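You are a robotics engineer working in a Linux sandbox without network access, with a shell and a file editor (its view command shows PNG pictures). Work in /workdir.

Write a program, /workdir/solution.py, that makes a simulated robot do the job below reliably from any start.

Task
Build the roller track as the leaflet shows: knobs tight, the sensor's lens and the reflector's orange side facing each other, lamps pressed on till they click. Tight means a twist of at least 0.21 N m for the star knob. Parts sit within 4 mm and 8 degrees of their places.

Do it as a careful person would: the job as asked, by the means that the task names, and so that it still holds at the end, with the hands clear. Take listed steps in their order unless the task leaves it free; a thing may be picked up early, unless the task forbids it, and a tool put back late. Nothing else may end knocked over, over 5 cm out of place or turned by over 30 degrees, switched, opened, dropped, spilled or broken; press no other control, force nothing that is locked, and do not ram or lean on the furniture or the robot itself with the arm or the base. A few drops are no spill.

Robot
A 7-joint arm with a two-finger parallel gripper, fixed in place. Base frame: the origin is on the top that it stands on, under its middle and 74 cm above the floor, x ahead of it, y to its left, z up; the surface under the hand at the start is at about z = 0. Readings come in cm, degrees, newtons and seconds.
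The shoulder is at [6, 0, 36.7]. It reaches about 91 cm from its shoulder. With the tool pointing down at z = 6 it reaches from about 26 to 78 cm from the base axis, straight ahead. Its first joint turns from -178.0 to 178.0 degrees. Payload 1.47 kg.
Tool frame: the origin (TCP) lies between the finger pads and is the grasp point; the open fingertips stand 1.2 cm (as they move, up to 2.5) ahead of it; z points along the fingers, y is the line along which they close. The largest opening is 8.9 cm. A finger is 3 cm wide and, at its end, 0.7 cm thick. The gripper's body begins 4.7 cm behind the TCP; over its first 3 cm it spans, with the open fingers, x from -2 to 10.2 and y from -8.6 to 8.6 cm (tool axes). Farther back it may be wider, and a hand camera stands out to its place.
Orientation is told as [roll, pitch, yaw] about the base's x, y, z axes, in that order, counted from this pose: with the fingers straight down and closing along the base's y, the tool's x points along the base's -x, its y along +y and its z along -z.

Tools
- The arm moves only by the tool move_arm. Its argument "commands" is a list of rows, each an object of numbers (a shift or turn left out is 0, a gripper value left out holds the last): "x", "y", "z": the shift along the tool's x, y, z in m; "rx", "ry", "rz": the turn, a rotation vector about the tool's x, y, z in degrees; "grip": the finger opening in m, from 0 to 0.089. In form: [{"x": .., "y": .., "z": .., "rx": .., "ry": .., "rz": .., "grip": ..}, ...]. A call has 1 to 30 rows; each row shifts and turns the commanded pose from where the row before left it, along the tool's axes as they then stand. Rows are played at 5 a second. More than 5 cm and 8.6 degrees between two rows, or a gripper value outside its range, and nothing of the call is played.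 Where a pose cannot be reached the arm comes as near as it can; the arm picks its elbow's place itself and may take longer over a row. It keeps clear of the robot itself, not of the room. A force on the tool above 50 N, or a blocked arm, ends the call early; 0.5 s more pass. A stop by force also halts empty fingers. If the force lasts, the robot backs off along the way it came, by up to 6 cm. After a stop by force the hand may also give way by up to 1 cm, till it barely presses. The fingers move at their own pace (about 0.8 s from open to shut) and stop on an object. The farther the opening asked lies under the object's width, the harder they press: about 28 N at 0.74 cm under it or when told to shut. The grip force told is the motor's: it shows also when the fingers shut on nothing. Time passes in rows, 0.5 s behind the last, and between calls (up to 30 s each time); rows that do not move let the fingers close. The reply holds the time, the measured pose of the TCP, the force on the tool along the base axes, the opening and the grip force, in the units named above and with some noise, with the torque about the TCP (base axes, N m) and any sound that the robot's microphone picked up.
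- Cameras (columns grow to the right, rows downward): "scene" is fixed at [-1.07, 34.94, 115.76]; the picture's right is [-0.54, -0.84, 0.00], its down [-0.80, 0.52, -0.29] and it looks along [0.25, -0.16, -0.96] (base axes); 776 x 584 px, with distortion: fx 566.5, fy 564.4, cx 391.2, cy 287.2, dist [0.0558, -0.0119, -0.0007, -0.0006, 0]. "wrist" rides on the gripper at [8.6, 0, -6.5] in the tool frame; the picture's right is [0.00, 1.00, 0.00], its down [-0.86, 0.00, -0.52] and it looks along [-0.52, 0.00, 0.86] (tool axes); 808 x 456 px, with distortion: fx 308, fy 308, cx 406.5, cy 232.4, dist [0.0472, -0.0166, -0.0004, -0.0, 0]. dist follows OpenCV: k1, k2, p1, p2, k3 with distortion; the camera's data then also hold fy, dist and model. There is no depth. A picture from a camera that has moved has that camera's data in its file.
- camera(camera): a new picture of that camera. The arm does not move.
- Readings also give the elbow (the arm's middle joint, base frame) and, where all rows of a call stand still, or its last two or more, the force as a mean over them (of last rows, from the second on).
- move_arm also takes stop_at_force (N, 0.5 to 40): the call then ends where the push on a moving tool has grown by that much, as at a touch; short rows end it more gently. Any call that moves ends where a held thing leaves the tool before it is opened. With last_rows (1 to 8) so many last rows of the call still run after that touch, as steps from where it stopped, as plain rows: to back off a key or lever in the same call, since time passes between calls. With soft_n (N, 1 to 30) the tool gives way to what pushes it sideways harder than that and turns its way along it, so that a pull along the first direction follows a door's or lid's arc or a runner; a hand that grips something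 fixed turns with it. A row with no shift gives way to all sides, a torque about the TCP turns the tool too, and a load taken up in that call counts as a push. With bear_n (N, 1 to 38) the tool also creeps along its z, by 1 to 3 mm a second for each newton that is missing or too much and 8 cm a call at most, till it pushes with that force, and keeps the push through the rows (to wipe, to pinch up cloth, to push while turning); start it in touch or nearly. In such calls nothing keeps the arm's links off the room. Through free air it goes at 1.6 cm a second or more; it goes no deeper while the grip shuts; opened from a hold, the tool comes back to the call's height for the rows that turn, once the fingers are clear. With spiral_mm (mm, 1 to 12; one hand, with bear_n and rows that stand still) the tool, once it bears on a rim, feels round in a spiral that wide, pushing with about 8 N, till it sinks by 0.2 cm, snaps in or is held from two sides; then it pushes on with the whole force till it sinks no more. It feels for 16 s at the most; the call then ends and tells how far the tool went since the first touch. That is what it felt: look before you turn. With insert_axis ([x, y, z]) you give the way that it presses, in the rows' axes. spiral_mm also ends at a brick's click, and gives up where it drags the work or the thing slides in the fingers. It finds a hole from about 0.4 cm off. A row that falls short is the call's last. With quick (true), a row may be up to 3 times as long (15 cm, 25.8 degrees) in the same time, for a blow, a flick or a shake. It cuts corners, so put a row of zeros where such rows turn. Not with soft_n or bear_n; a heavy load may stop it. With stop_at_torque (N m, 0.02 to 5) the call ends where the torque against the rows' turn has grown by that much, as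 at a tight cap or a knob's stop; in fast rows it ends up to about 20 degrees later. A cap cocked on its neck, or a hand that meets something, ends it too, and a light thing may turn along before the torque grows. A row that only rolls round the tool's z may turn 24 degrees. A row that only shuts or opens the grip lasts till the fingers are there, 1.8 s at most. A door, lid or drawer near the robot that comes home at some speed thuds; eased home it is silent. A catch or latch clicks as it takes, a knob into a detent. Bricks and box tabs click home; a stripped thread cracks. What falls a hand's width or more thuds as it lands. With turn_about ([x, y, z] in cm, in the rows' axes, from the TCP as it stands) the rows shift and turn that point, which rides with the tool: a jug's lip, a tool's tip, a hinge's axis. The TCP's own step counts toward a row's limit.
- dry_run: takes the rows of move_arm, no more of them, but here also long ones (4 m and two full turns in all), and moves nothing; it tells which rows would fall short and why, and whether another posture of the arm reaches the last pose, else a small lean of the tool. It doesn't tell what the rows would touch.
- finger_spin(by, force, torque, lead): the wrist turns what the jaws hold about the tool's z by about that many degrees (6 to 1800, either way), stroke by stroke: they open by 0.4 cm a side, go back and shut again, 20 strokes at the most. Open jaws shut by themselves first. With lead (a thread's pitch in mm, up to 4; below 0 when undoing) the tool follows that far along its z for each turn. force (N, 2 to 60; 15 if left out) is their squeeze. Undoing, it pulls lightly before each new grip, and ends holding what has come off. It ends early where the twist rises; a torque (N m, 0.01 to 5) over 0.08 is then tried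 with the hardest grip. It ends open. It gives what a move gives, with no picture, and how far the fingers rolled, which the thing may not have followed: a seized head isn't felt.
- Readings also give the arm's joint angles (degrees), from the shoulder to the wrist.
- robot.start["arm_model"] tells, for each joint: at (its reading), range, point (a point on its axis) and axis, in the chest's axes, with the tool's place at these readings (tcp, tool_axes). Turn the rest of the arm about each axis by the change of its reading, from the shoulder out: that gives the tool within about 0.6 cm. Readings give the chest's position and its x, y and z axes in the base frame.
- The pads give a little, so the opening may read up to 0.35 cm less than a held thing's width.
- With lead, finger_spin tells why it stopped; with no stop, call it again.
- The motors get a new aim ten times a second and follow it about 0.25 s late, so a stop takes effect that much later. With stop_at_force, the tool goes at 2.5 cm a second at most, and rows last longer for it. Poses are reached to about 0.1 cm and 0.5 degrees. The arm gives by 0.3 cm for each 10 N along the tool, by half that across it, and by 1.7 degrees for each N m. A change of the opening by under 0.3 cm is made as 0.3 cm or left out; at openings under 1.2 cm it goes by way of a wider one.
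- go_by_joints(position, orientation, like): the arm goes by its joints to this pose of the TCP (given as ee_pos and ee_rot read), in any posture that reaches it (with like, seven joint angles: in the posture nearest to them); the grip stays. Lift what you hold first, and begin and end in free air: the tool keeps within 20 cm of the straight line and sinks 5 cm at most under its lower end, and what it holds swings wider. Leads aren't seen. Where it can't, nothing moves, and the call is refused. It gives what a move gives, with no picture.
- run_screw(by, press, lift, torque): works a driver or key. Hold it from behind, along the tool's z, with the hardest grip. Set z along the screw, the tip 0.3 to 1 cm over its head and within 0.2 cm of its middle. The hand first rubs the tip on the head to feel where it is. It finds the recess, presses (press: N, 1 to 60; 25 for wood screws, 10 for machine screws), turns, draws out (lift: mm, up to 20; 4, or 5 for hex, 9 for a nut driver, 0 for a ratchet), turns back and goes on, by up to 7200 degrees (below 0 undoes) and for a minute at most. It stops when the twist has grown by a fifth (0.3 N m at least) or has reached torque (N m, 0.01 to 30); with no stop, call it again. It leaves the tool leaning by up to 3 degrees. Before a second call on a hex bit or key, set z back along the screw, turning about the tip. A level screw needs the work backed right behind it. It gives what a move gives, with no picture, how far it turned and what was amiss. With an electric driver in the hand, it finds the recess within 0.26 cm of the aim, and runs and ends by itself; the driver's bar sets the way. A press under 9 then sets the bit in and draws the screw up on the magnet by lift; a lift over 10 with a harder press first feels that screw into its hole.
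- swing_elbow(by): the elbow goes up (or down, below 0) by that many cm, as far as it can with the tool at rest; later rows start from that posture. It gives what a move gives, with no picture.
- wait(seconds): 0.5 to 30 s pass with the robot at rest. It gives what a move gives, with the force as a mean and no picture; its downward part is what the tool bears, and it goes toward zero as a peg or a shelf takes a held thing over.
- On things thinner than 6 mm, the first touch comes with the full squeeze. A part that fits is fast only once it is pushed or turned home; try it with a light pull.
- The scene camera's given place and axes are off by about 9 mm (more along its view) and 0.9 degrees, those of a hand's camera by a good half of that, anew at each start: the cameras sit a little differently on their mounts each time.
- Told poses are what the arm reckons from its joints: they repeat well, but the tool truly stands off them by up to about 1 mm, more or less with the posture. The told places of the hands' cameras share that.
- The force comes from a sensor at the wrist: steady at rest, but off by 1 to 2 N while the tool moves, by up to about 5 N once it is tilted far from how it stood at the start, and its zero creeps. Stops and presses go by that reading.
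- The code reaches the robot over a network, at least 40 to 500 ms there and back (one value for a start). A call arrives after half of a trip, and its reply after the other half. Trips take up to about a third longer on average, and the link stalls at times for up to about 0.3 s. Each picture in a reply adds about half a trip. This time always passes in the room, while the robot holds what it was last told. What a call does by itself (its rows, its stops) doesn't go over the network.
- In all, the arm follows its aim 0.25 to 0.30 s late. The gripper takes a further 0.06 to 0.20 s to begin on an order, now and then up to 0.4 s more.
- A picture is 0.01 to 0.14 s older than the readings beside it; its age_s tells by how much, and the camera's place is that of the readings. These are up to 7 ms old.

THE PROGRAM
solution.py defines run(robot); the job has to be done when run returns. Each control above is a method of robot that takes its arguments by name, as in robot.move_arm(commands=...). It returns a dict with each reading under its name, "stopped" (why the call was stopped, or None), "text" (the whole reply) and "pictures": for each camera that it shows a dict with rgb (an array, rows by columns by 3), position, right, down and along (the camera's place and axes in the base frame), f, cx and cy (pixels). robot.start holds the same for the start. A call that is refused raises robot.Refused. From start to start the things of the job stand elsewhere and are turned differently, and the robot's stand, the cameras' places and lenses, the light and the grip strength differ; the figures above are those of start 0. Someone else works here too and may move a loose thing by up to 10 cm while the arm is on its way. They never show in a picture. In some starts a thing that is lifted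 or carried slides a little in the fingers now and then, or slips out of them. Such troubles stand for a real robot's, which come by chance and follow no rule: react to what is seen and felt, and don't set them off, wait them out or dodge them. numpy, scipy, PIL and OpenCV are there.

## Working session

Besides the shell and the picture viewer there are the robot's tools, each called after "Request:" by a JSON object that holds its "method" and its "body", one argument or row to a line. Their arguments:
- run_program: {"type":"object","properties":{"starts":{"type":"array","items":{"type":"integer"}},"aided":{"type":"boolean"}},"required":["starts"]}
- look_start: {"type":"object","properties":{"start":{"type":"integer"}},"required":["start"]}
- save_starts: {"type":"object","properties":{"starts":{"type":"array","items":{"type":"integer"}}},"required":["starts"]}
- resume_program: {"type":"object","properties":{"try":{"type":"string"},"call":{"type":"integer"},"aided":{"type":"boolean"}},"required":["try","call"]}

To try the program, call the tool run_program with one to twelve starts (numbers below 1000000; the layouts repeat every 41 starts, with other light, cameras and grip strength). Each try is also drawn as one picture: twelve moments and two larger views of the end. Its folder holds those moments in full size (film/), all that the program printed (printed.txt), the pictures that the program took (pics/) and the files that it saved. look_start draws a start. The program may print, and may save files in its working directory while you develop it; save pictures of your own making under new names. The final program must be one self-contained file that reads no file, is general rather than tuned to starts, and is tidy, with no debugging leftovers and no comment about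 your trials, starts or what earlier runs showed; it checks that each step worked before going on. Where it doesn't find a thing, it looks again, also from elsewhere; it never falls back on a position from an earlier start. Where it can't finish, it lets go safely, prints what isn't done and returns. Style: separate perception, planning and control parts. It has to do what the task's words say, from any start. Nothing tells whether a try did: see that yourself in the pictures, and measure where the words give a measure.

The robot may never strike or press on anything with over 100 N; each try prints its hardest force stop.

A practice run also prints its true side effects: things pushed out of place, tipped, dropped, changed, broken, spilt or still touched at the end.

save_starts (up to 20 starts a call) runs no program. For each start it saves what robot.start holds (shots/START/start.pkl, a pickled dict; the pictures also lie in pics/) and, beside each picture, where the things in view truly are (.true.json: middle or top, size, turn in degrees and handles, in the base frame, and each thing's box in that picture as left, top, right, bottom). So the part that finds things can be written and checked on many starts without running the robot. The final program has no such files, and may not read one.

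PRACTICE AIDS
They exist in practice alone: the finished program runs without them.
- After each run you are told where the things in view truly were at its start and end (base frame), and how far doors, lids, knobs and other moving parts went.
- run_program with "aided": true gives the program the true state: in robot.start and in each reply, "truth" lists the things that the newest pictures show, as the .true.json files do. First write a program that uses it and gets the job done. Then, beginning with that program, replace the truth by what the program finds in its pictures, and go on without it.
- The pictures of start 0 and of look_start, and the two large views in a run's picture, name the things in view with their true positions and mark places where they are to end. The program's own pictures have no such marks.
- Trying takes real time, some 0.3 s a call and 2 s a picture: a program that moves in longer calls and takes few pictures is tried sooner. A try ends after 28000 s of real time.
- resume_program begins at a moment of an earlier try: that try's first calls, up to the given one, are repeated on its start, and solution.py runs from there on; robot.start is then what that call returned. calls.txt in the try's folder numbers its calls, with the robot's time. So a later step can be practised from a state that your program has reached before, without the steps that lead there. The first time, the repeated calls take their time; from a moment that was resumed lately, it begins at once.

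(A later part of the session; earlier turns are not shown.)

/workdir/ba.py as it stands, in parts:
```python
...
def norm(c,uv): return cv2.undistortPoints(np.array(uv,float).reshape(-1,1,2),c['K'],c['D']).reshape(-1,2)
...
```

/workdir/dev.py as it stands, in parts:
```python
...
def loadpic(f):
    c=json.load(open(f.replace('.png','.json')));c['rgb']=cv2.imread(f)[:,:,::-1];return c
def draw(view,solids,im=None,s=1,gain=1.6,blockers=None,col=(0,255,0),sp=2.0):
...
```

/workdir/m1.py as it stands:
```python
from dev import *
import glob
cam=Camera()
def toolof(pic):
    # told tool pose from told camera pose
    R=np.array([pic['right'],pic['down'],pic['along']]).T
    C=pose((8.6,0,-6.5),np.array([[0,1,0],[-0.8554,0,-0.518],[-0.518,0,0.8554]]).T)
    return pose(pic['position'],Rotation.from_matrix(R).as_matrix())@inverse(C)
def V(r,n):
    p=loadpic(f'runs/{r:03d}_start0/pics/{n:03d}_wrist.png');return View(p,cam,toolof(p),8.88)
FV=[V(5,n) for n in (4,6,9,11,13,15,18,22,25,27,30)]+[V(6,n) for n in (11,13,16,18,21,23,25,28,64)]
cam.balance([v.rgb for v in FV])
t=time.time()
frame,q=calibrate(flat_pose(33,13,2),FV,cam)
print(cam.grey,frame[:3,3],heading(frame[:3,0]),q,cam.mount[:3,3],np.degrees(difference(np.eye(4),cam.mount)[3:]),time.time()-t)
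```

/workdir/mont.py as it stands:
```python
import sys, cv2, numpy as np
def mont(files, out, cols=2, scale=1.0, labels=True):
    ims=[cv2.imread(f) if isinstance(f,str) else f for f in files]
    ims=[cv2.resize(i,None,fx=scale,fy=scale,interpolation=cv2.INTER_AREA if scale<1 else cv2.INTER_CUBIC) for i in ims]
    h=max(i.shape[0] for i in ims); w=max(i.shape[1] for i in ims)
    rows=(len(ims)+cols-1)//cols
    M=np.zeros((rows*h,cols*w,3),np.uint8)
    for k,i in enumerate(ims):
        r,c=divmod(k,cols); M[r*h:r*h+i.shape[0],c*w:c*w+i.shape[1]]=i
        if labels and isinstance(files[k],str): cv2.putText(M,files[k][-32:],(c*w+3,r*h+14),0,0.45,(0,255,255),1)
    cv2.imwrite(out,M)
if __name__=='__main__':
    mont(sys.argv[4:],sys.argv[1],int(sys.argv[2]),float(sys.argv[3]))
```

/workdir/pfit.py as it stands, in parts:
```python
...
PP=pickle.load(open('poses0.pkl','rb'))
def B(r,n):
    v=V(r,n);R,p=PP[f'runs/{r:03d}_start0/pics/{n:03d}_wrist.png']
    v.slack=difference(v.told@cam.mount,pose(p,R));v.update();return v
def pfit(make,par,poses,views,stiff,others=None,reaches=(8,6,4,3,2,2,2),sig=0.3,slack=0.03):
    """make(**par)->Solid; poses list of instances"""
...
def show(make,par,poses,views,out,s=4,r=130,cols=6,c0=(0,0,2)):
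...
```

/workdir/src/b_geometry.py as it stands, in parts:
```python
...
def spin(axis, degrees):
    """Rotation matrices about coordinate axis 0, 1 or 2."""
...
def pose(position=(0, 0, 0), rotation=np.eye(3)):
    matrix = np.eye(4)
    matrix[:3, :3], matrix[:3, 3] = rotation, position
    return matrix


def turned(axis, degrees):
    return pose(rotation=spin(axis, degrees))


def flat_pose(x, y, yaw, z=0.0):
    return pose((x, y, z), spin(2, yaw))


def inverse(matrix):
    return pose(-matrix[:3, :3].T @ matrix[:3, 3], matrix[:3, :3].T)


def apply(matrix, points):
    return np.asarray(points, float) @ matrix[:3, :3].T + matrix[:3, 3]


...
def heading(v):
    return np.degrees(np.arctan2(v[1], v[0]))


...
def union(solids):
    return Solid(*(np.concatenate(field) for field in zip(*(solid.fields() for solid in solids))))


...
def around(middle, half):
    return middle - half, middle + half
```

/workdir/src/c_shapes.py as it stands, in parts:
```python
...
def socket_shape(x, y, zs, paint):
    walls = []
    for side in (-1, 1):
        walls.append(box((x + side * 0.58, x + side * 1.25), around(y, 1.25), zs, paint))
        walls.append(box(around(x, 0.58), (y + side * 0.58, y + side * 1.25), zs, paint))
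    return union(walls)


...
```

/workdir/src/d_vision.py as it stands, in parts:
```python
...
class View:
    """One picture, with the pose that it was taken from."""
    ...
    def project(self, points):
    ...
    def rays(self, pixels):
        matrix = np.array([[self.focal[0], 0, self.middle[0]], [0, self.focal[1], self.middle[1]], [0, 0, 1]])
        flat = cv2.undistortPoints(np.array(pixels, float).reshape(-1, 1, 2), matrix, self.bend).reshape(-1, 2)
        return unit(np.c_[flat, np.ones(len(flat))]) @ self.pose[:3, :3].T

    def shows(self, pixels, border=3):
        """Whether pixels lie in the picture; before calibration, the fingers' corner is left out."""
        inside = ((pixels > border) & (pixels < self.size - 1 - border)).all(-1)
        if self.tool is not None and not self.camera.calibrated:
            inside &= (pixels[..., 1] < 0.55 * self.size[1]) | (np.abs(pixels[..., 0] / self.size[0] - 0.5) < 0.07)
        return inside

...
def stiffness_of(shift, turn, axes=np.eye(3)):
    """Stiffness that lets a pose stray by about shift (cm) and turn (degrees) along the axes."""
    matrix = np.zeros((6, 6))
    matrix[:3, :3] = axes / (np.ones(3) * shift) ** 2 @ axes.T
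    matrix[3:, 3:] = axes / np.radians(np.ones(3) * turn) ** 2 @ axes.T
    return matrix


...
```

View /workdir/v/a.png

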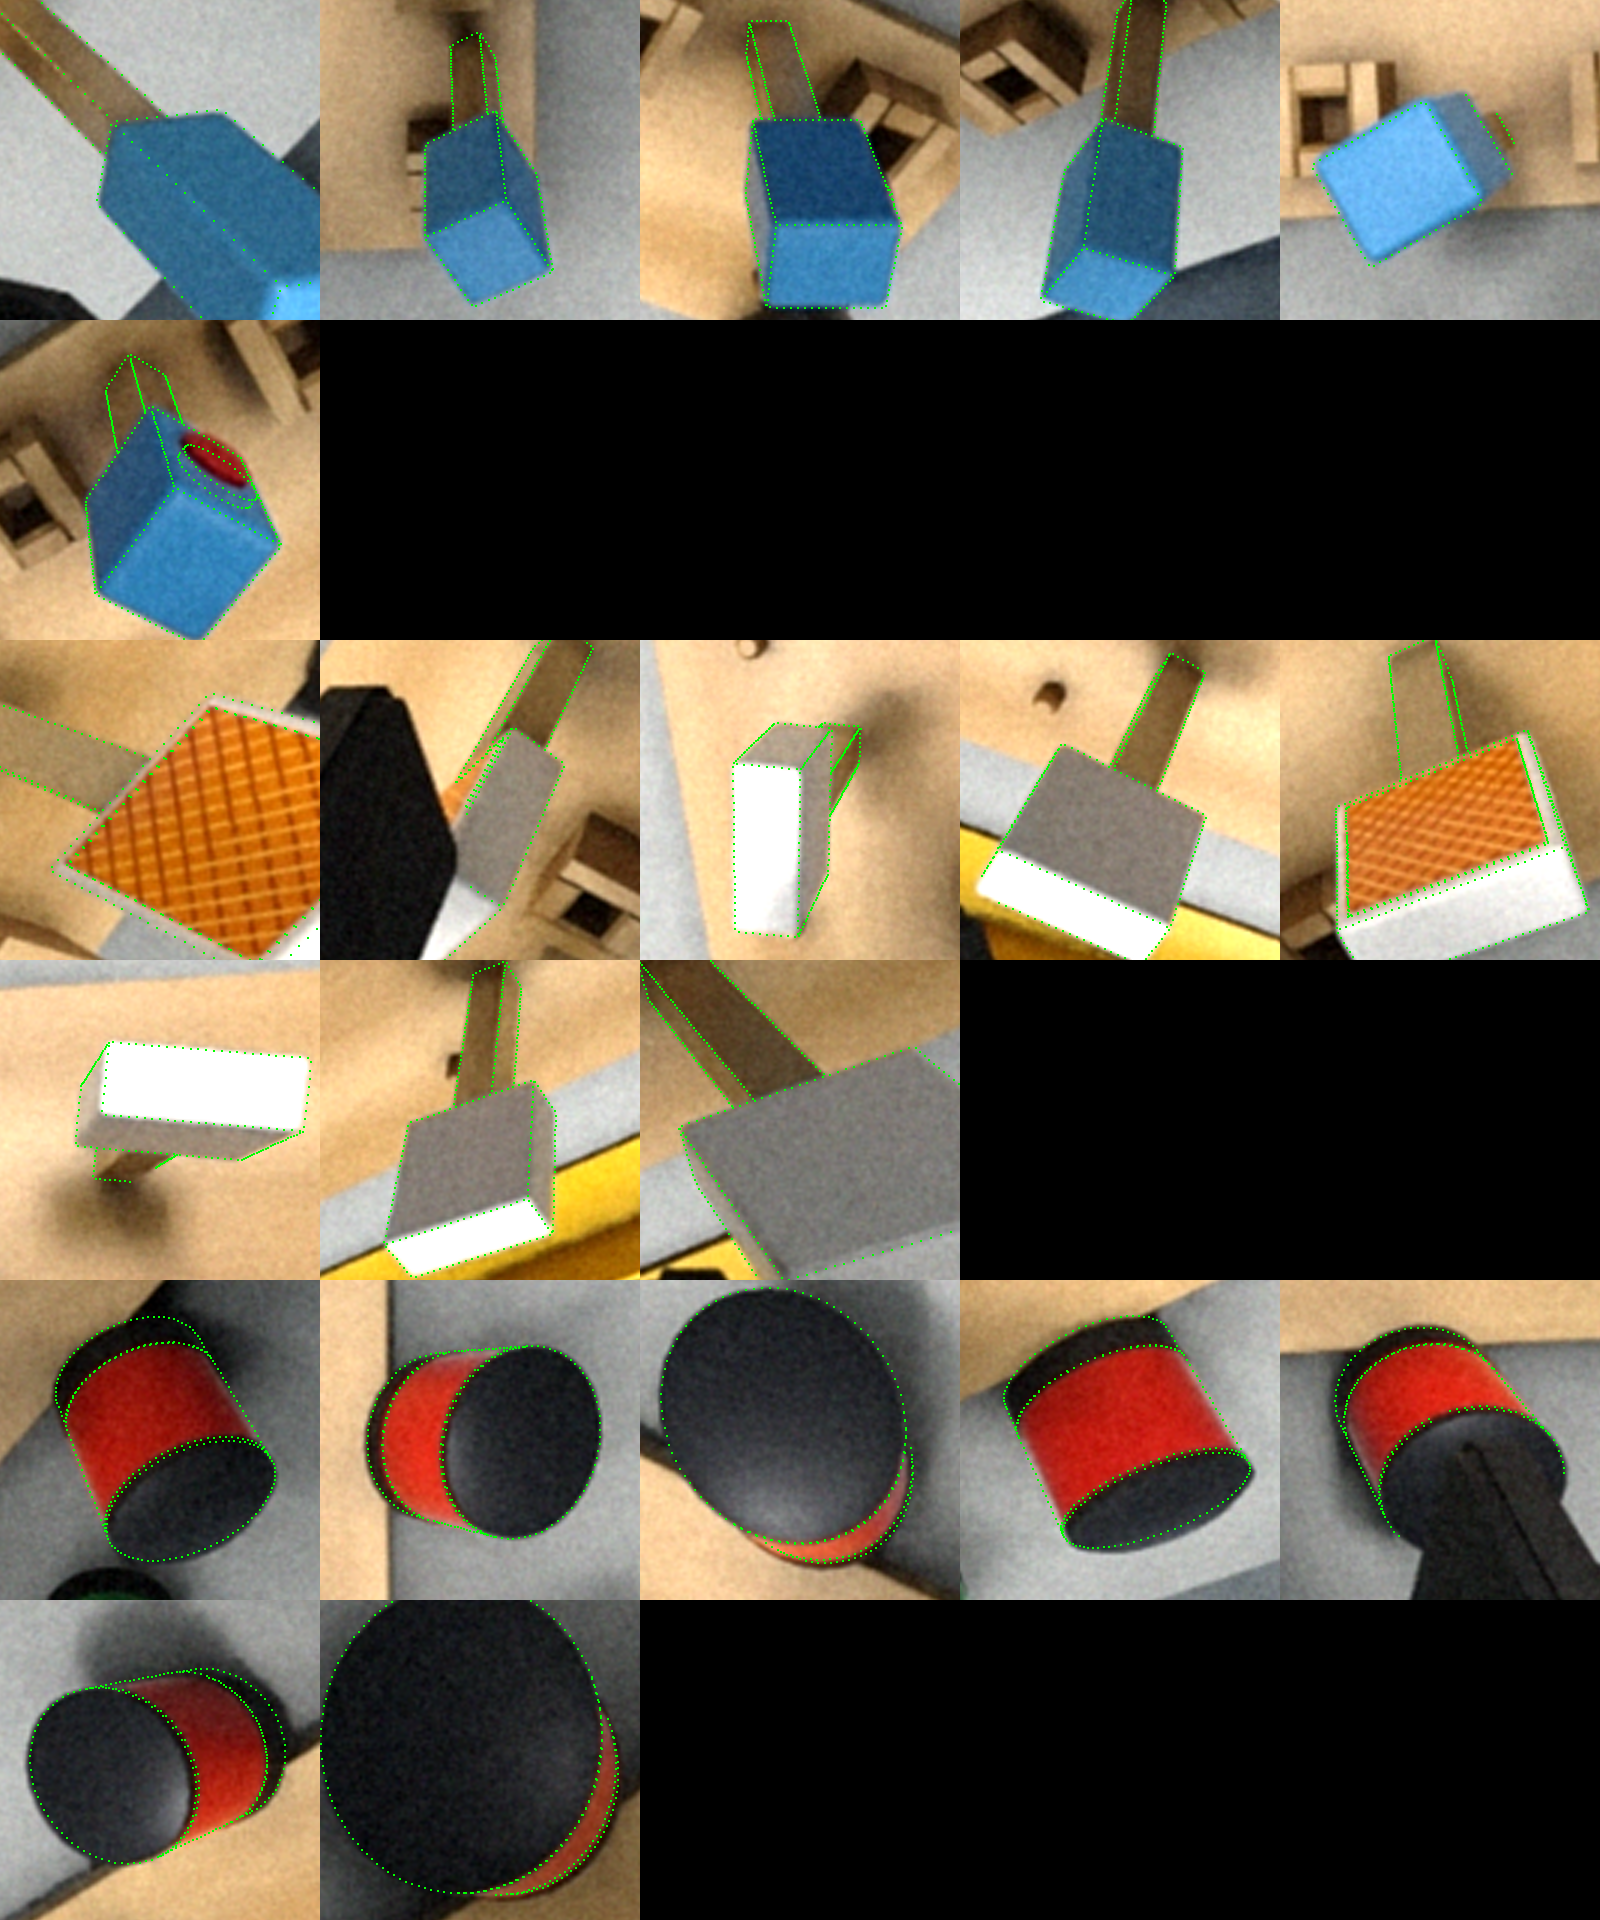

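```bash
cd /workdir; cat > t.py <<'E'
from pfit import *
VS=[B(6,n) for n in (28,30,32,35,37,39,42,44,48,50)]
def knob(rs,a,r,h): return rod(rs,(0,a),BLACK)+rod(r,(a,h),BLACK)
def kp(c,yaw,sg):
    R=spin(2,yaw)@spin(1,90*sg);return pose(np.array(c)-R[:,2]*1.95,R)
fr=stiffness_of(2,20)
for c,y in (((57.5,-13.9,1.5),-133),((38.9,-31,2.7),-119)):
  for dy in (0,90,180,270):
    T,q=fit(SHAPES['star knob'],kp(c,y+dy,1),VS,None,fr);print(dy,q,T[:3,2])
best=[]
for c,y in (((57.5,-13.9,1.5),-133),((38.9,-31,2.7),-119)):
  best.append(max((fit(SHAPES['star knob'],kp(c,y+dy,1),VS,None,fr) for dy in range(0,360,30)),key=lambda a:a[1])[0])
pk,Tk=pfit(knob,dict(rs=.8,a=2.6,r=1.55,h=3.9),best,VS,fr,slack=.08)
show(knob,pk,Tk,VS,'v/c.png',s=5,r=160,cols=5,c0=(0,0,2))
def rail(a,b,c,L,t,h): return box((a, b), (-L, L), (0, t), YELLOW)+ box((b, c), (-L, L), (0, h), YELLOW)
st2=stiffness_of((2,2,0.01),(.01,.01,20))
pr,Tr=pfit(rail,dict(a=-1.25,b=1.95,c=2.25,L=18.7,t=.3,h=2.4),[flat_pose(35.5,-12.2,90),flat_pose(34.1,-18.7,91)],VS,st2,slack=.08)
v=VS[1]
def onplane(v,u,z):
    d=v.rays([u])[0];return v.eye+d*(z-v.eye[2])/d[2]
for u,k in (((405,188),0),((61,317),0),((419,276),1),((108,386),1)): print(apply(inverse(Tr[k]),onplane(v,u,.2)))
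def board(L,W,t,x0,dx,y0,rp,hp,s0,s1,sy,hs):
    p=[box((-L,L),(-W,W),(0,t),WOOD)]+[rod(rp,(t,hp),WOOD,(x0+dx*i,y0)) for i in range(4)]+[socket_shape(x,sy,(t,hs),WOOD) for x in (s0,s1)]
    return union(p)
v=VS[4]
for u,z in (((1115-808,493-456),2),((1133-808,616-456),2),((1220-808,712-456),3.2)): print(onplane(v,u,z))
v=VS[3]
for u,z in (((384,513-456),1.2),((533,638-456),1.2),((374,614-456),2)): print(onplane(v,u,z))
v=VS[8]
for u,z in (((529,1447-1368),1.2),((195,1662-1368),1.2),((497,1522-1368),3.2),((400,1578-1368),3.2)): print(onplane(v,u,z))
E
python3 t.py
```

```text
[98. 99. 98.] [32.53 13.81  0.02] -0.011203468108321247 0.6985604122768978 [ 0.49 -0.13  0.22] [-0.21 -0.49  0.86] 3.047767162322998
0 0.4319962545443096 [-0.66 -0.75  0.03]
90 0.18700333294105798 [ 0.77 -0.64  0.05]
180 0.7593576569049774 [ 0.68  0.73 -0.08]
270 0.2432415676880379 [-0.71  0.68 -0.15]
0 0.24013644798214004 [-0.41 -0.91 -0.05]
90 0.10946660108712748 [ 0.88 -0.46  0.09]
180 0.4070895728785498 [0.73 0.67 0.09]
270 0.14899876087596184 [-0.88  0.45 -0.13]
{'rs': '0.82±0.01', 'a': '2.54±0.04', 'r': '1.46±0.02', 'h': '3.81±0.04'}
   [ 56.19 -15.43   1.46] x [-0.04 -0.04 -1.  ] z [ 0.69  0.72 -0.05]
   [ 37.36 -32.13   2.88] x [-0.05 -0.03 -1.  ] z [ 0.82  0.58 -0.06]
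{'a': '-1.25±0.17', 'b': '1.96±0.17', 'c': '2.23±0.17', 'L': '18.62±0.04', 't': '0.23±0.02', 'h': '2.30±0.02'}
   [ 35.55 -12.34  -0.  ] x [-0.  1.  0.] z [-0. -0.  1.]
   [ 34.18 -18.73  -0.  ] x [-0.02  1.   -0.  ] z [-0.  0.  1.]
[  0.05 -13.46   0.2 ]
[-0.   13.27  0.2 ]
[  0.02 -13.49   0.2 ]
[ 0.04 13.26  0.2 ]
[ 38.32 -26.36   2.  ]
[ 30.96 -26.59   2.  ]
[ 23.94 -32.68   3.2 ]
[ 42.77 -23.63   1.2 ]
[ 43.1  -34.42   1.2 ]
[ 38.51 -26.21   2.  ]
[ 13.47 -35.59   1.2 ]
[ 42.71 -34.31   1.2 ]
[ 16.78 -33.36   3.2 ]
[ 23.45 -33.15   3.2 ]
```

View /workdir/v/c.png

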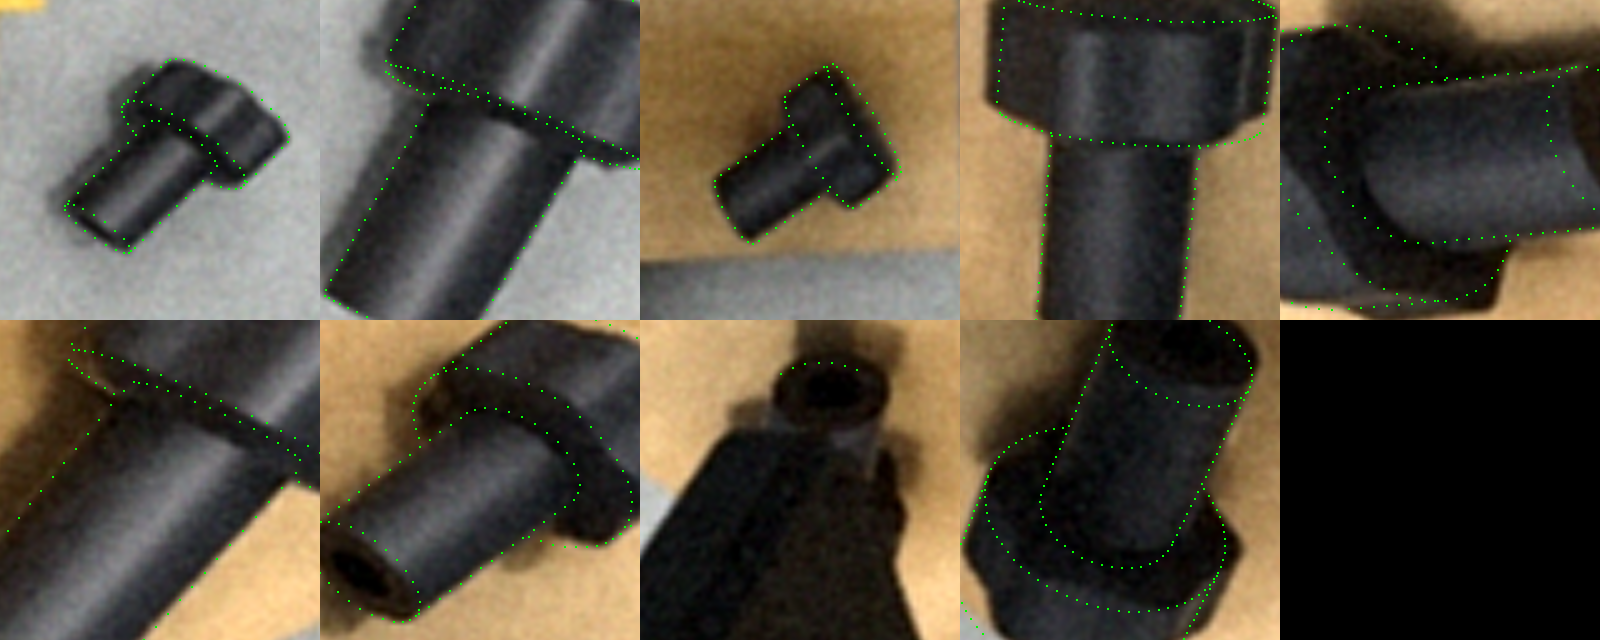

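```bash
cd /workdir; cat > t.py <<'E'
from pfit import *
VS=[B(6,n) for n in (28,30,32,35,37,39,42,44,48,50)]
st2=stiffness_of((2,2,0.01),(.01,.01,20))
def sock(x,y,zs,o,i):
    w=[]
    for s in (-1,1): w+= [box((x+s*i,x+s*o),around(y,o),zs,WOOD),box(around(x,i),(y+s*i,y+s*o),zs,WOOD)]
    return union(w)
def board(L,W,t,x0,dx,y0,rp,hp,s0,s1,sy,hs,o,i):
    p=[box((-L,L),(-W,W),(0,t),WOOD)]+[rod(rp,(t,hp),WOOD,(x0+dx*k,y0)) for k in range(4)]+[sock(x,sy,(t,hs),o,i) for x in (s0,s1)]
    return union(p)
pb,Tb=pfit(board,dict(L=14.7,W=5.4,t=1.2,x0=-11.8,dx=7.4,y0=3,rp=.25,hp=2,s0=-11.3,s1=-4.5,sy=-3.4,hs=3.2,o=1.25,i=.55),[flat_pose(28.1,-29.5,2)],VS,st2,slack=.08)
ims=[draw(v,[board(**pb).at(Tb[0])]) for v in VS[3:9]]
RS=[B(6,n) for n in (54,57,59,61)]+[B(5,n) for n in (32,34,36,39,41,43,46,48,51,53,55,59,62,64,66) if f'runs/005_start0/pics/{n:03d}_wrist.png' in PP]
RS=[v for v in RS if v.shows(v.project(np.array([45,50,2.])),30)];print(len(RS))
Tr=flat_pose(44.0,50.7,-5)
oth=union([SHAPES['steel roller'].at(pose((32.1+4.18*k,51.7-0.366*k,2.4),spin(2,-5)@spin(0,90))) for k in range(7)]+[SHAPES['end stop'].at(flat_pose(60.6,49.2,-5,4.3))])
T,q=fit(RACK,Tr,RS,oth,st2);print(T[:3,3],heading(T[:3,0]),q)
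ims+=[draw(v,[RACK.at(T)],blockers=oth) for v in RS[:4]]
mont(ims,'v/a.png',2)
E
python3 t.py; cat runs/006_start0/printed.txt | tail -5
```

```text
[98. 99. 98.] [32.53 13.81  0.02] -0.011203468108321247 0.6985604122768978 [ 0.49 -0.13  0.22] [-0.21 -0.49  0.86] 3.2147910594940186
{'L': '14.93±0.03', 'W': '5.46±0.01', 't': '1.12±0.03', 'x0': '-11.92±0.08', 'dx': '7.46±0.04', 'y0': '2.98±0.04', 'rp': '0.28±0.03', 'hp': '2.07±0.10', 's0': '-11.47±0.04', 's1': '-4.51±0.03', 'sy': '-2.99±0.02', 'hs': '2.76±0.04', 'o': '1.27±0.01', 'i': '0.68±0.03'}
   [ 28.11 -29.51  -0.  ] x [1.   0.03 0.  ] z [-0.  0.  1.]
11
[43.93 50.56 -0.  ] -4.998637862592261 0.5556840797782812
gripper_force: 0.1
joint angles: [-40.0, -35.8, 46.5, 134.4, 26.3, 73.9, -7.4]
elbow: [-2.39, 12.08, 62.61]
chest position: [-0.01, 0.01, 36.7]
chest axes: [[1.0, 0.0, 0.0], [0.0, 1.0, 0.0], [0.0, 0.0, 1.0]]
```

View /workdir/v/a.png

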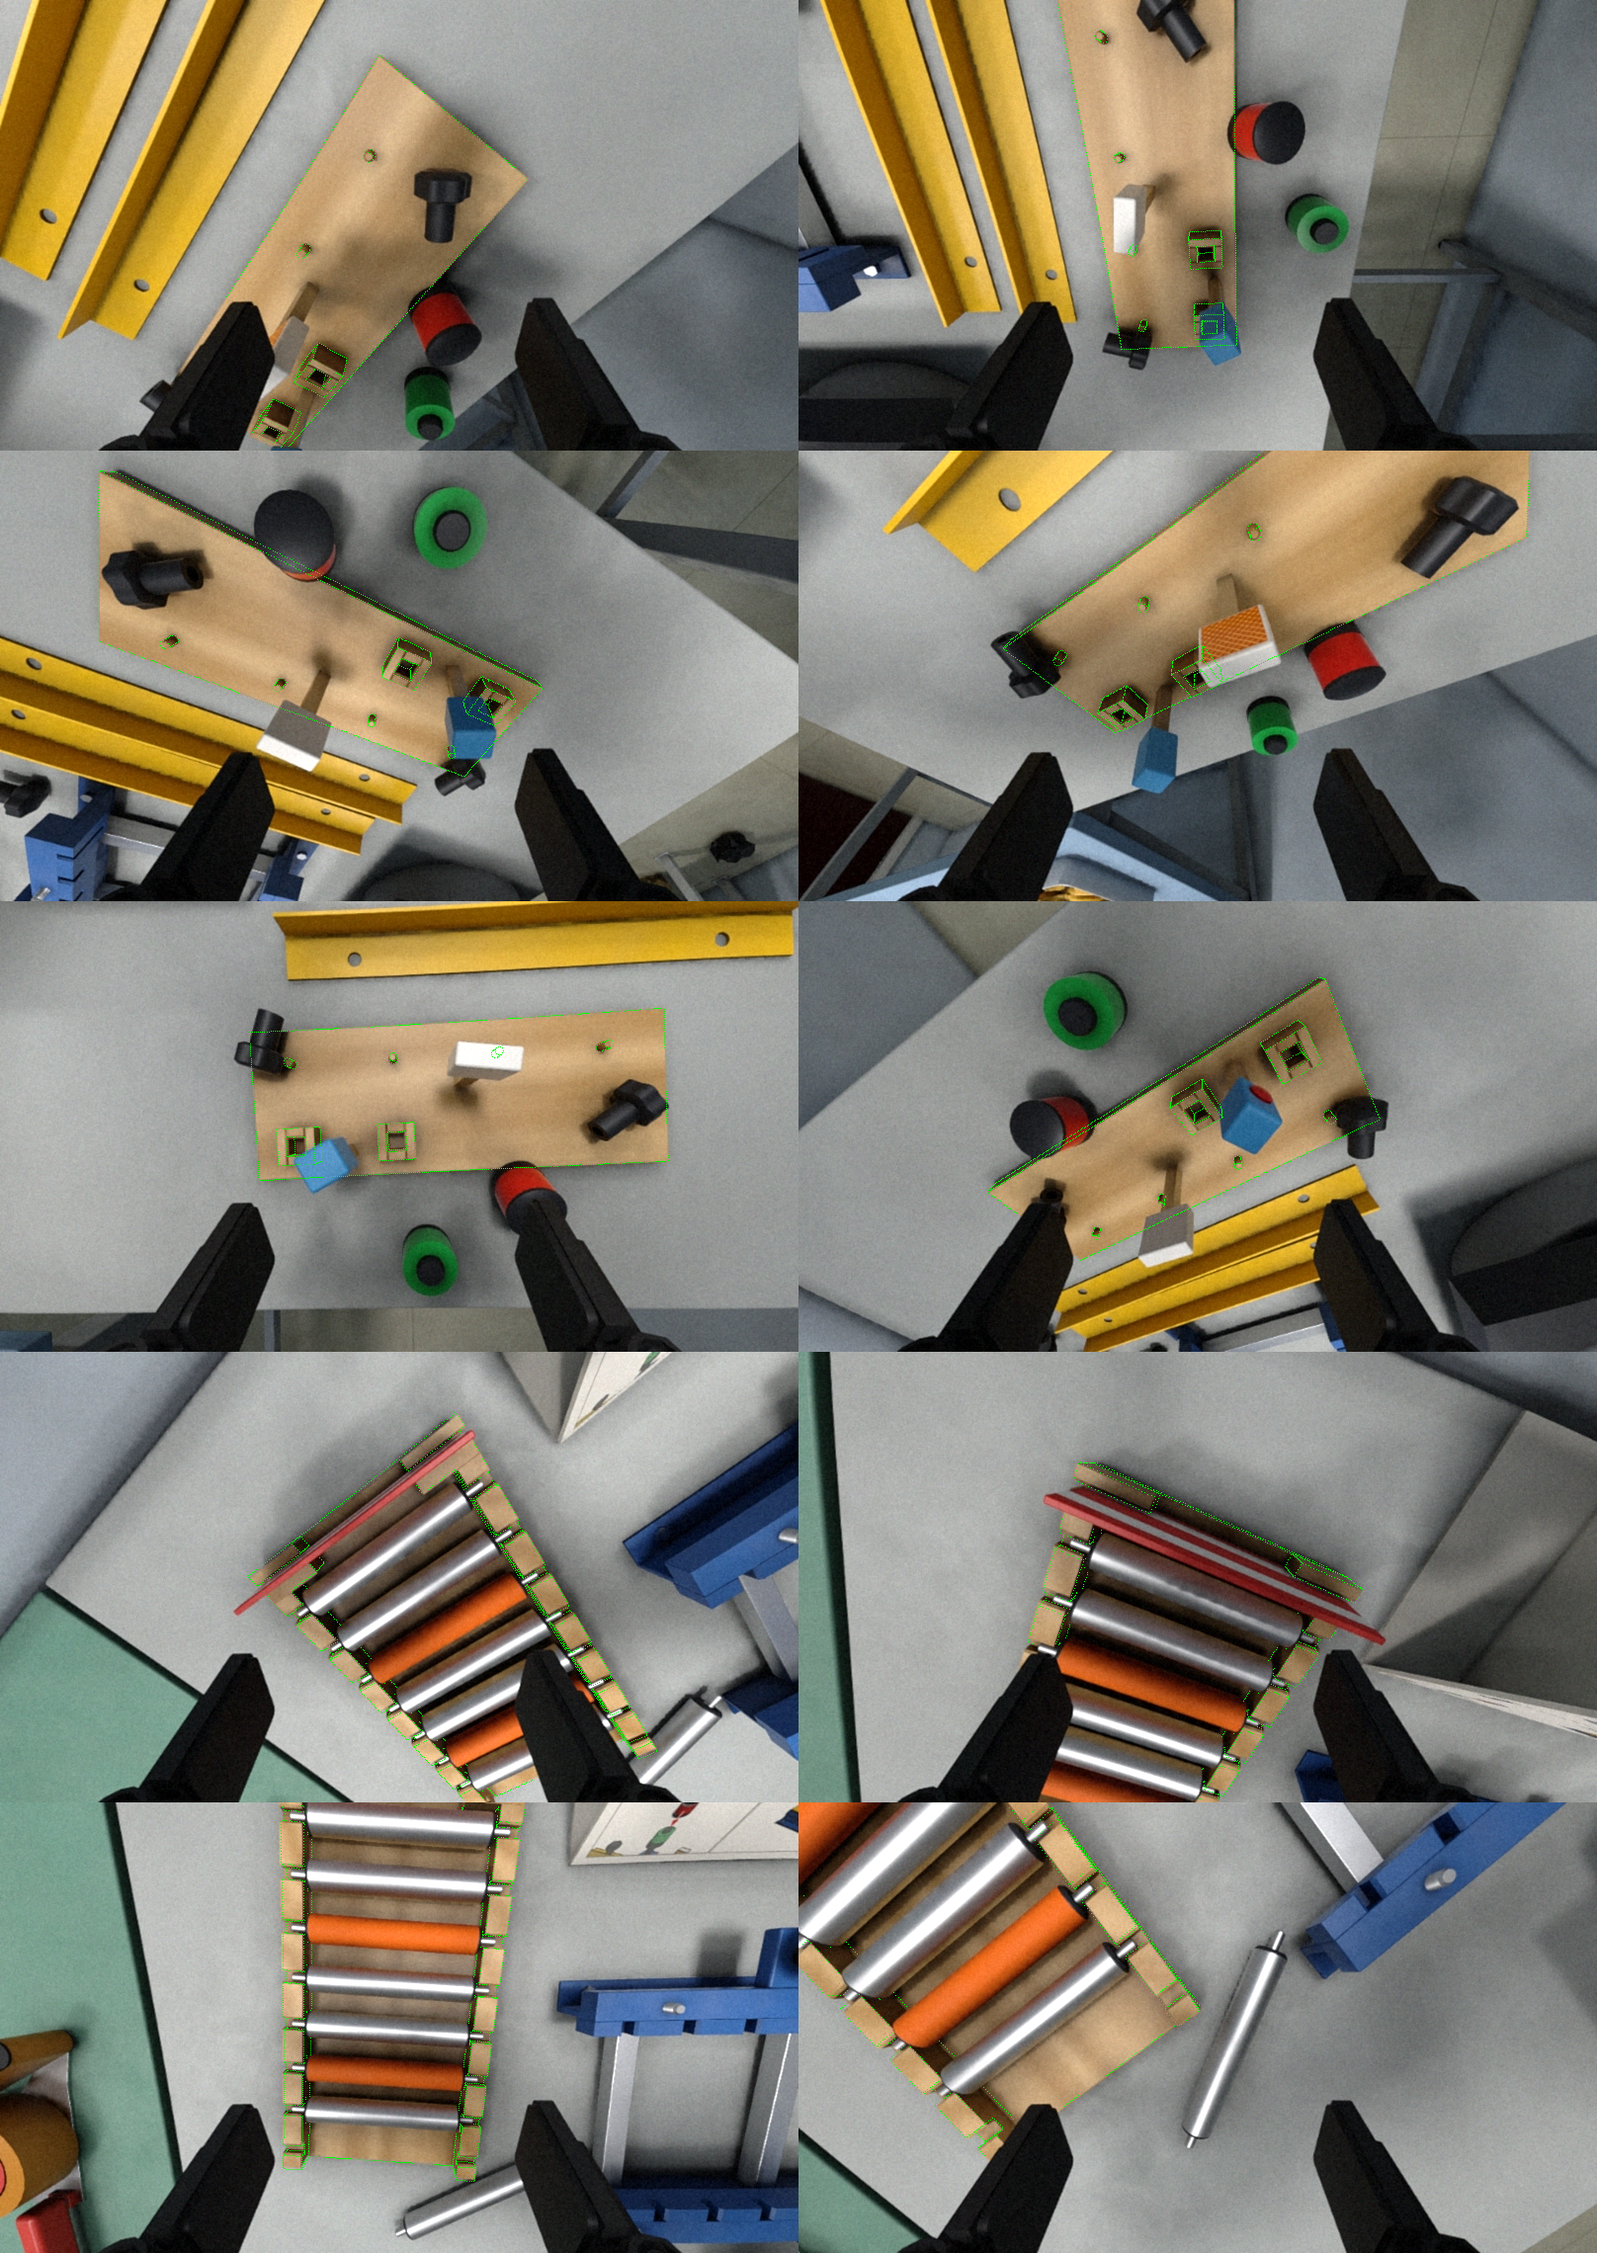

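```bash
cd /workdir; cat > t.py <<'E'
from pfit import *
st2=stiffness_of((2,2,0.01),(.01,.01,20));fix=stiffness_of(0.001,0.001)
def sock(x,y,zs,o,i,p):
    w=[]
    for s in (-1,1): w+= [box((x+s*i,x+s*o),around(y,o),zs,p),box(around(x,i),(y+s*i,y+s*o),zs,p)]
    return union(w)
core=FRAME[np.array([not((FRAME.paint[i] in (METAL,BLACK)) or abs(FRAME.centre[i,0])>11.4) for i in range(len(FRAME))])].at(frame)
def post(px,py,r0,z0,r1,z1,r2,z2,bx,by,bz): return union([box((11.3,bx),around(py,by),(bz,6),BLUE),rod(r0,(6,z0),BLACK,(px,py)),rod(r1,(z0,z1),BLACK,(px,py)),rod(r2,(z1,z2),BLACK,(px,py))])
pp,_=pfit(post,dict(px=13.8,py=5.9,r0=.7,z0=10,r1=1.85,z1=10.9,r2=.9,z2=11.5,bx=15.6,by=2,bz=5),[frame],FV,fix,others=core,slack=.02)
def socks(x,y,z0,z1,o,i): return sock(x,y,(z0,z1),o,i,BLUE)+sock(-x,y,(z0,z1),o,i,BLUE)
ps,_=pfit(socks,dict(x=12.55,y=-3.9,z0=3.2,z1=6,o=1.25,i=.6),[frame],FV,fix,others=core,slack=.02)
def bars(y,w,h,y0): return union([box((-9,9),around(k*y+y0,w),(0,h),METAL) for k in (-1,0,1)])
pb,_=pfit(bars,dict(y=15.1,w=1,h=2,y0=0),[frame],FV,fix,others=core,slack=.02)
def studs(x,y0,y1,r,h): return union([rod(r,(6,h),METAL,(s*x,y)) for s in (-1,1) for y in (y0,y1)])
pt,_=pfit(studs,dict(x=10,y0=15.25,y1=-11.75,r=.3,h=7.1),[frame],FV,fix,others=core,slack=.02,reaches=(3,3,2,2))
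VV=sorted(FV,key=lambda v:np.linalg.norm(v.eye-apply(frame,(13.8,5.9,8))))
show(post,pp,[frame],VV[:10],'v/c.png',s=3,r=160,cols=5,c0=(13.8,5.9,8))
VV=sorted(FV,key=lambda v:np.linalg.norm(v.eye-apply(frame,(12.5,-3.9,5))))
show(socks,ps,[frame],VV[:6],'v/d.png',s=4,r=160,cols=5,c0=(12.5,-3.9,5))
mont(['v/c.png','v/d.png'],'v/a.png',1,labels=False)
E
python3 t.py
```

```text
[98. 99. 98.] [32.53 13.81  0.02] -0.011203468108321247 0.6985604122768978 [ 0.49 -0.13  0.22] [-0.21 -0.49  0.86] 3.1246252059936523
{'px': '13.72±0.02', 'py': '5.98±0.01', 'r0': '0.77±0.02', 'z0': '10.06±0.04', 'r1': '1.88±0.01', 'z1': '11.03±0.02', 'r2': '0.93±0.03', 'z2': '11.67±0.06', 'bx': '15.63±0.02', 'by': '1.94±0.02', 'bz': '4.90±0.05'}
   [32.53 13.81  0.02] x [ 1. -0.  0.] z [-0.  0.  1.]
{'x': '12.53±0.02', 'y': '-3.97±0.01', 'z0': '3.57±0.08', 'z1': '6.01±0.02', 'o': '1.26±0.01', 'i': '0.61±0.02'}
   [32.53 13.81  0.02] x [ 1. -0.  0.] z [-0.  0.  1.]
{'y': '14.99±0.01', 'w': '0.95±0.01', 'h': '2.17±0.02', 'y0': '0.00±0.01'}
   [32.53 13.81  0.02] x [ 1. -0.  0.] z [-0.  0.  1.]
{'x': '10.00±0.02', 'y0': '15.18±0.03', 'y1': '-11.79±0.02', 'r': '0.30±0.01', 'h': '7.13±0.04'}
   [32.53 13.81  0.02] x [ 1. -0.  0.] z [-0.  0.  1.]
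```

View /workdir/v/a.png

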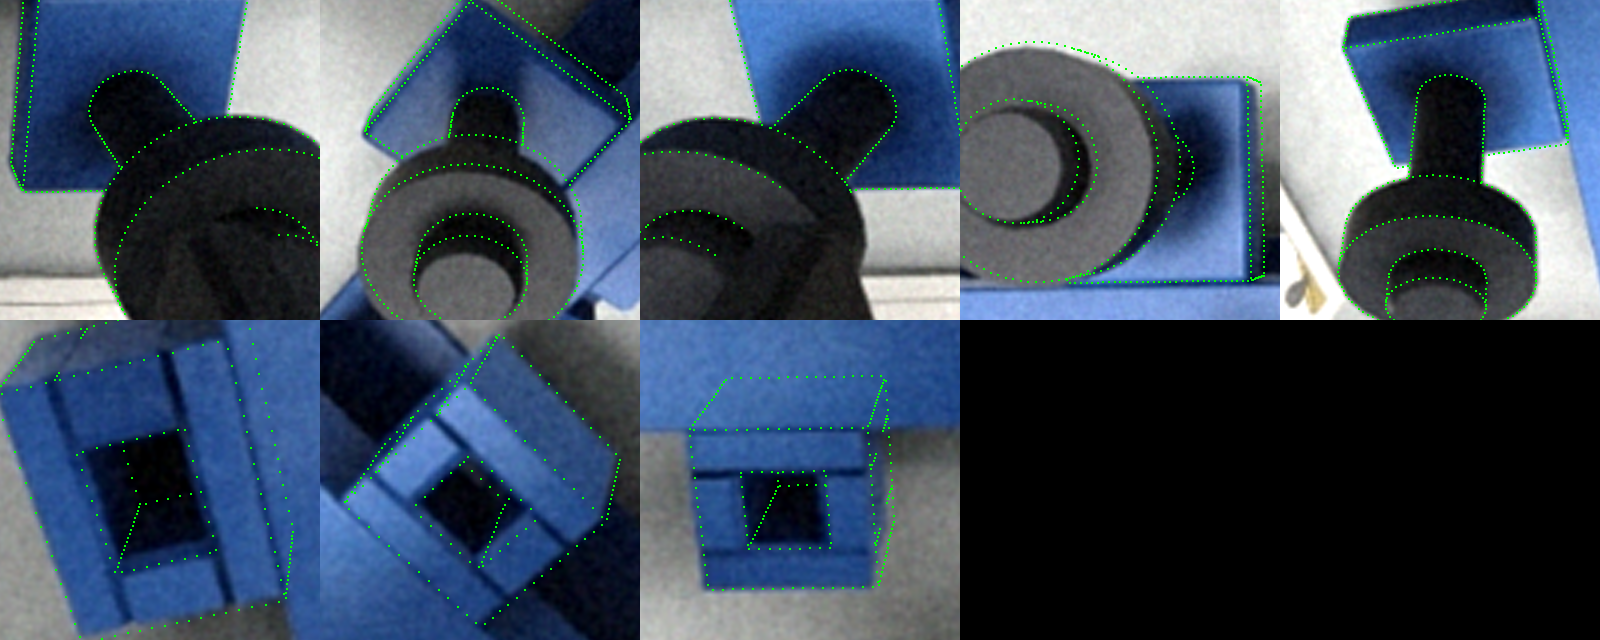

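```bash
cd /workdir; python3 - <<'E'
import cv2
from mont import mont
P='runs/005_start0/pics/'
import glob
fs=sorted(glob.glob(P+'*wrist.png'))[1:]
ims=[]
for f in fs:
    im=cv2.convertScaleAbs(cv2.imread(f),alpha=1.8);cv2.putText(im,f[-13:-10],(5,40),0,1.4,(0,255,255),3);ims.append(im)
mont(ims,'v/a.png',4,0.5)
E
```

```text
(no output)
```

View /workdir/v/a.png

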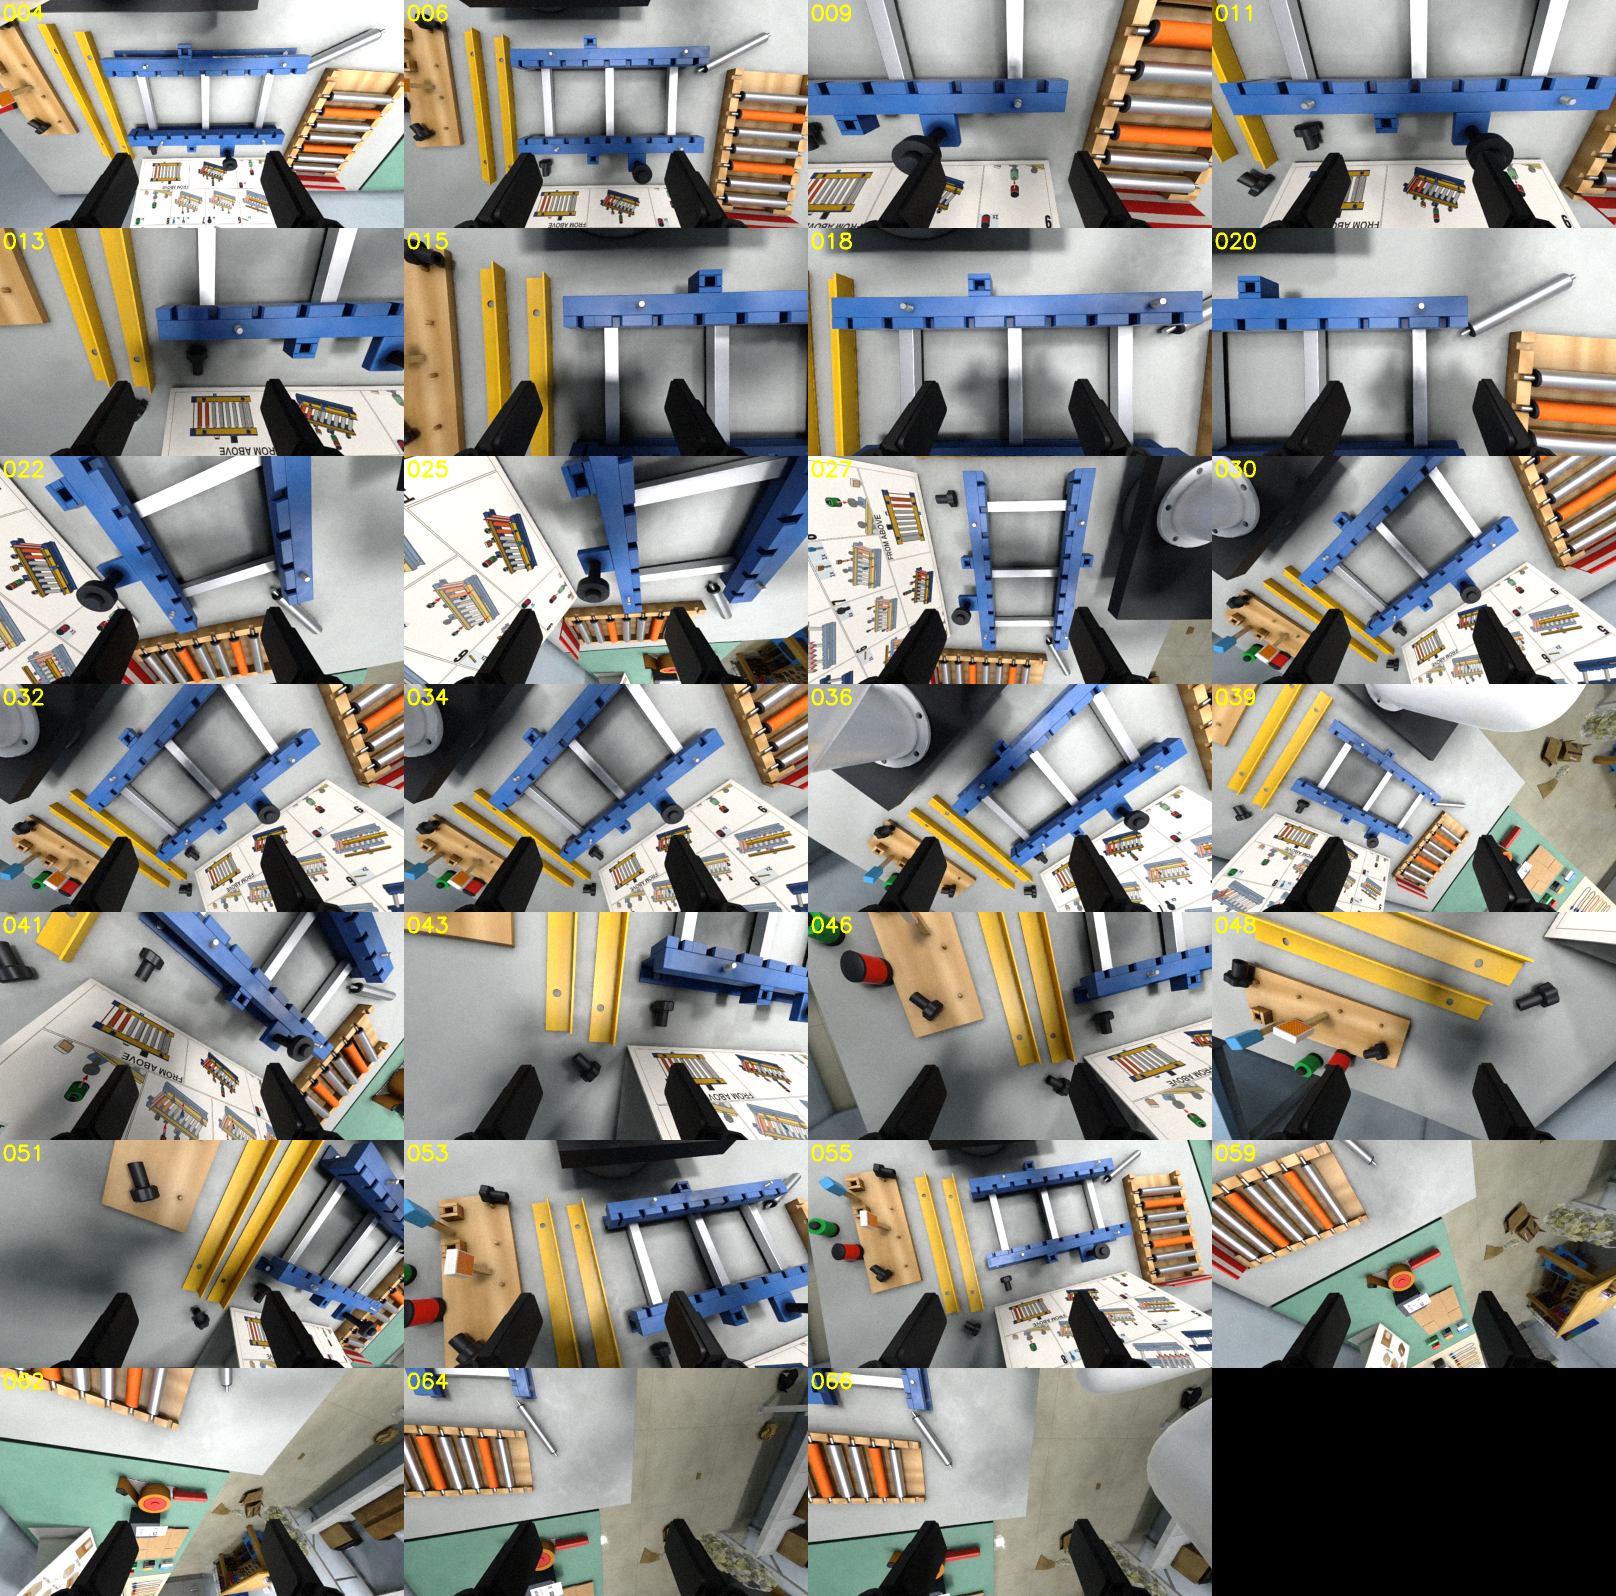

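```bash
cd /workdir; cat > t.py <<'E'
from pfit import *
st2=stiffness_of((2,2,0.01),(.01,.01,20));fix=stiffness_of(0.001,0.001)
VS=[V(5,n) for n in (27,30,32,36,39,53,55,4,6)]+[V(6,32),V(6,48)]
def tri(*obs):
    A=np.zeros((3,3));b=np.zeros(3)
    for v,uv in obs:
        d=v.rays([uv])[0];P=np.eye(3)-np.outer(d,d);A+=P;b+=P@v.eye
    X=np.linalg.solve(A,b);return X,[np.linalg.norm(v.project(X)-uv).round(1) for v,uv in obs]
def ped(x1,y0,y1,z0,z1): return box((-20,x1),(y0,y1),(z0,z1),BLACK)
pp,_=pfit(ped,dict(x1=15,y0=-10,y1=20,z0=7,z1=10),[np.eye(4)],VS,fix,reaches=(40,30,20,12,8,5,3),sig=3)
ims=[draw(v,[ped(**pp)],gain=2.5) for v in (VS[0],VS[3],VS[4],VS[5])]
def leaf(w,h,lean): return box((0,0.3),(-w,w),(0,h),WHITE).at(turned(1,lean))
LS=[V(5,n) for n in (4,6,13,22,25,27,32,36,39,41,43,46,55)]+[V(6,54),V(6,57),V(6,59)]
p=loadpic('runs/005_start0/pics/000_wrist.png');LS.append(View(p,cam,toolof(p),8.88))
pl,Tl=pfit(leaf,dict(w=21.2,h=30.5,lean=27),[flat_pose(54,13.2,0,0)],LS,stiffness_of((2,2,.5),(.01,.01,10)),reaches=(14,10,8,5,3,2),sig=2)
ims+=[draw(v,[leaf(**pl).at(Tl[0])],col=(0,0,255)) for v in (LS[-1],LS[-3],LS[-4],LS[9])]
mont(ims,'v/a.png',2)
E
python3 t.py
```

```text
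[98. 99. 98.] [32.53 13.81  0.02] -0.011203468108321247 0.6985604122768978 [ 0.49 -0.13  0.22] [-0.21 -0.49  0.86] 3.0932023525238037
{'x1': '13.88±0.03', 'y0': '-13.06±0.06', 'y1': '21.28±0.08', 'z0': '6.73±0.05', 'z1': '10.17±0.06'}
   [-0. -0. -0.] x [ 1. -0. -0.] z [ 0. -0.  1.]
{'w': '21.04±0.03', 'h': '30.25±0.05', 'lean': '29.88±0.25'}
   [54.45 13.55  0.38] x [ 1. -0. -0.] z [0. 0. 1.]
```

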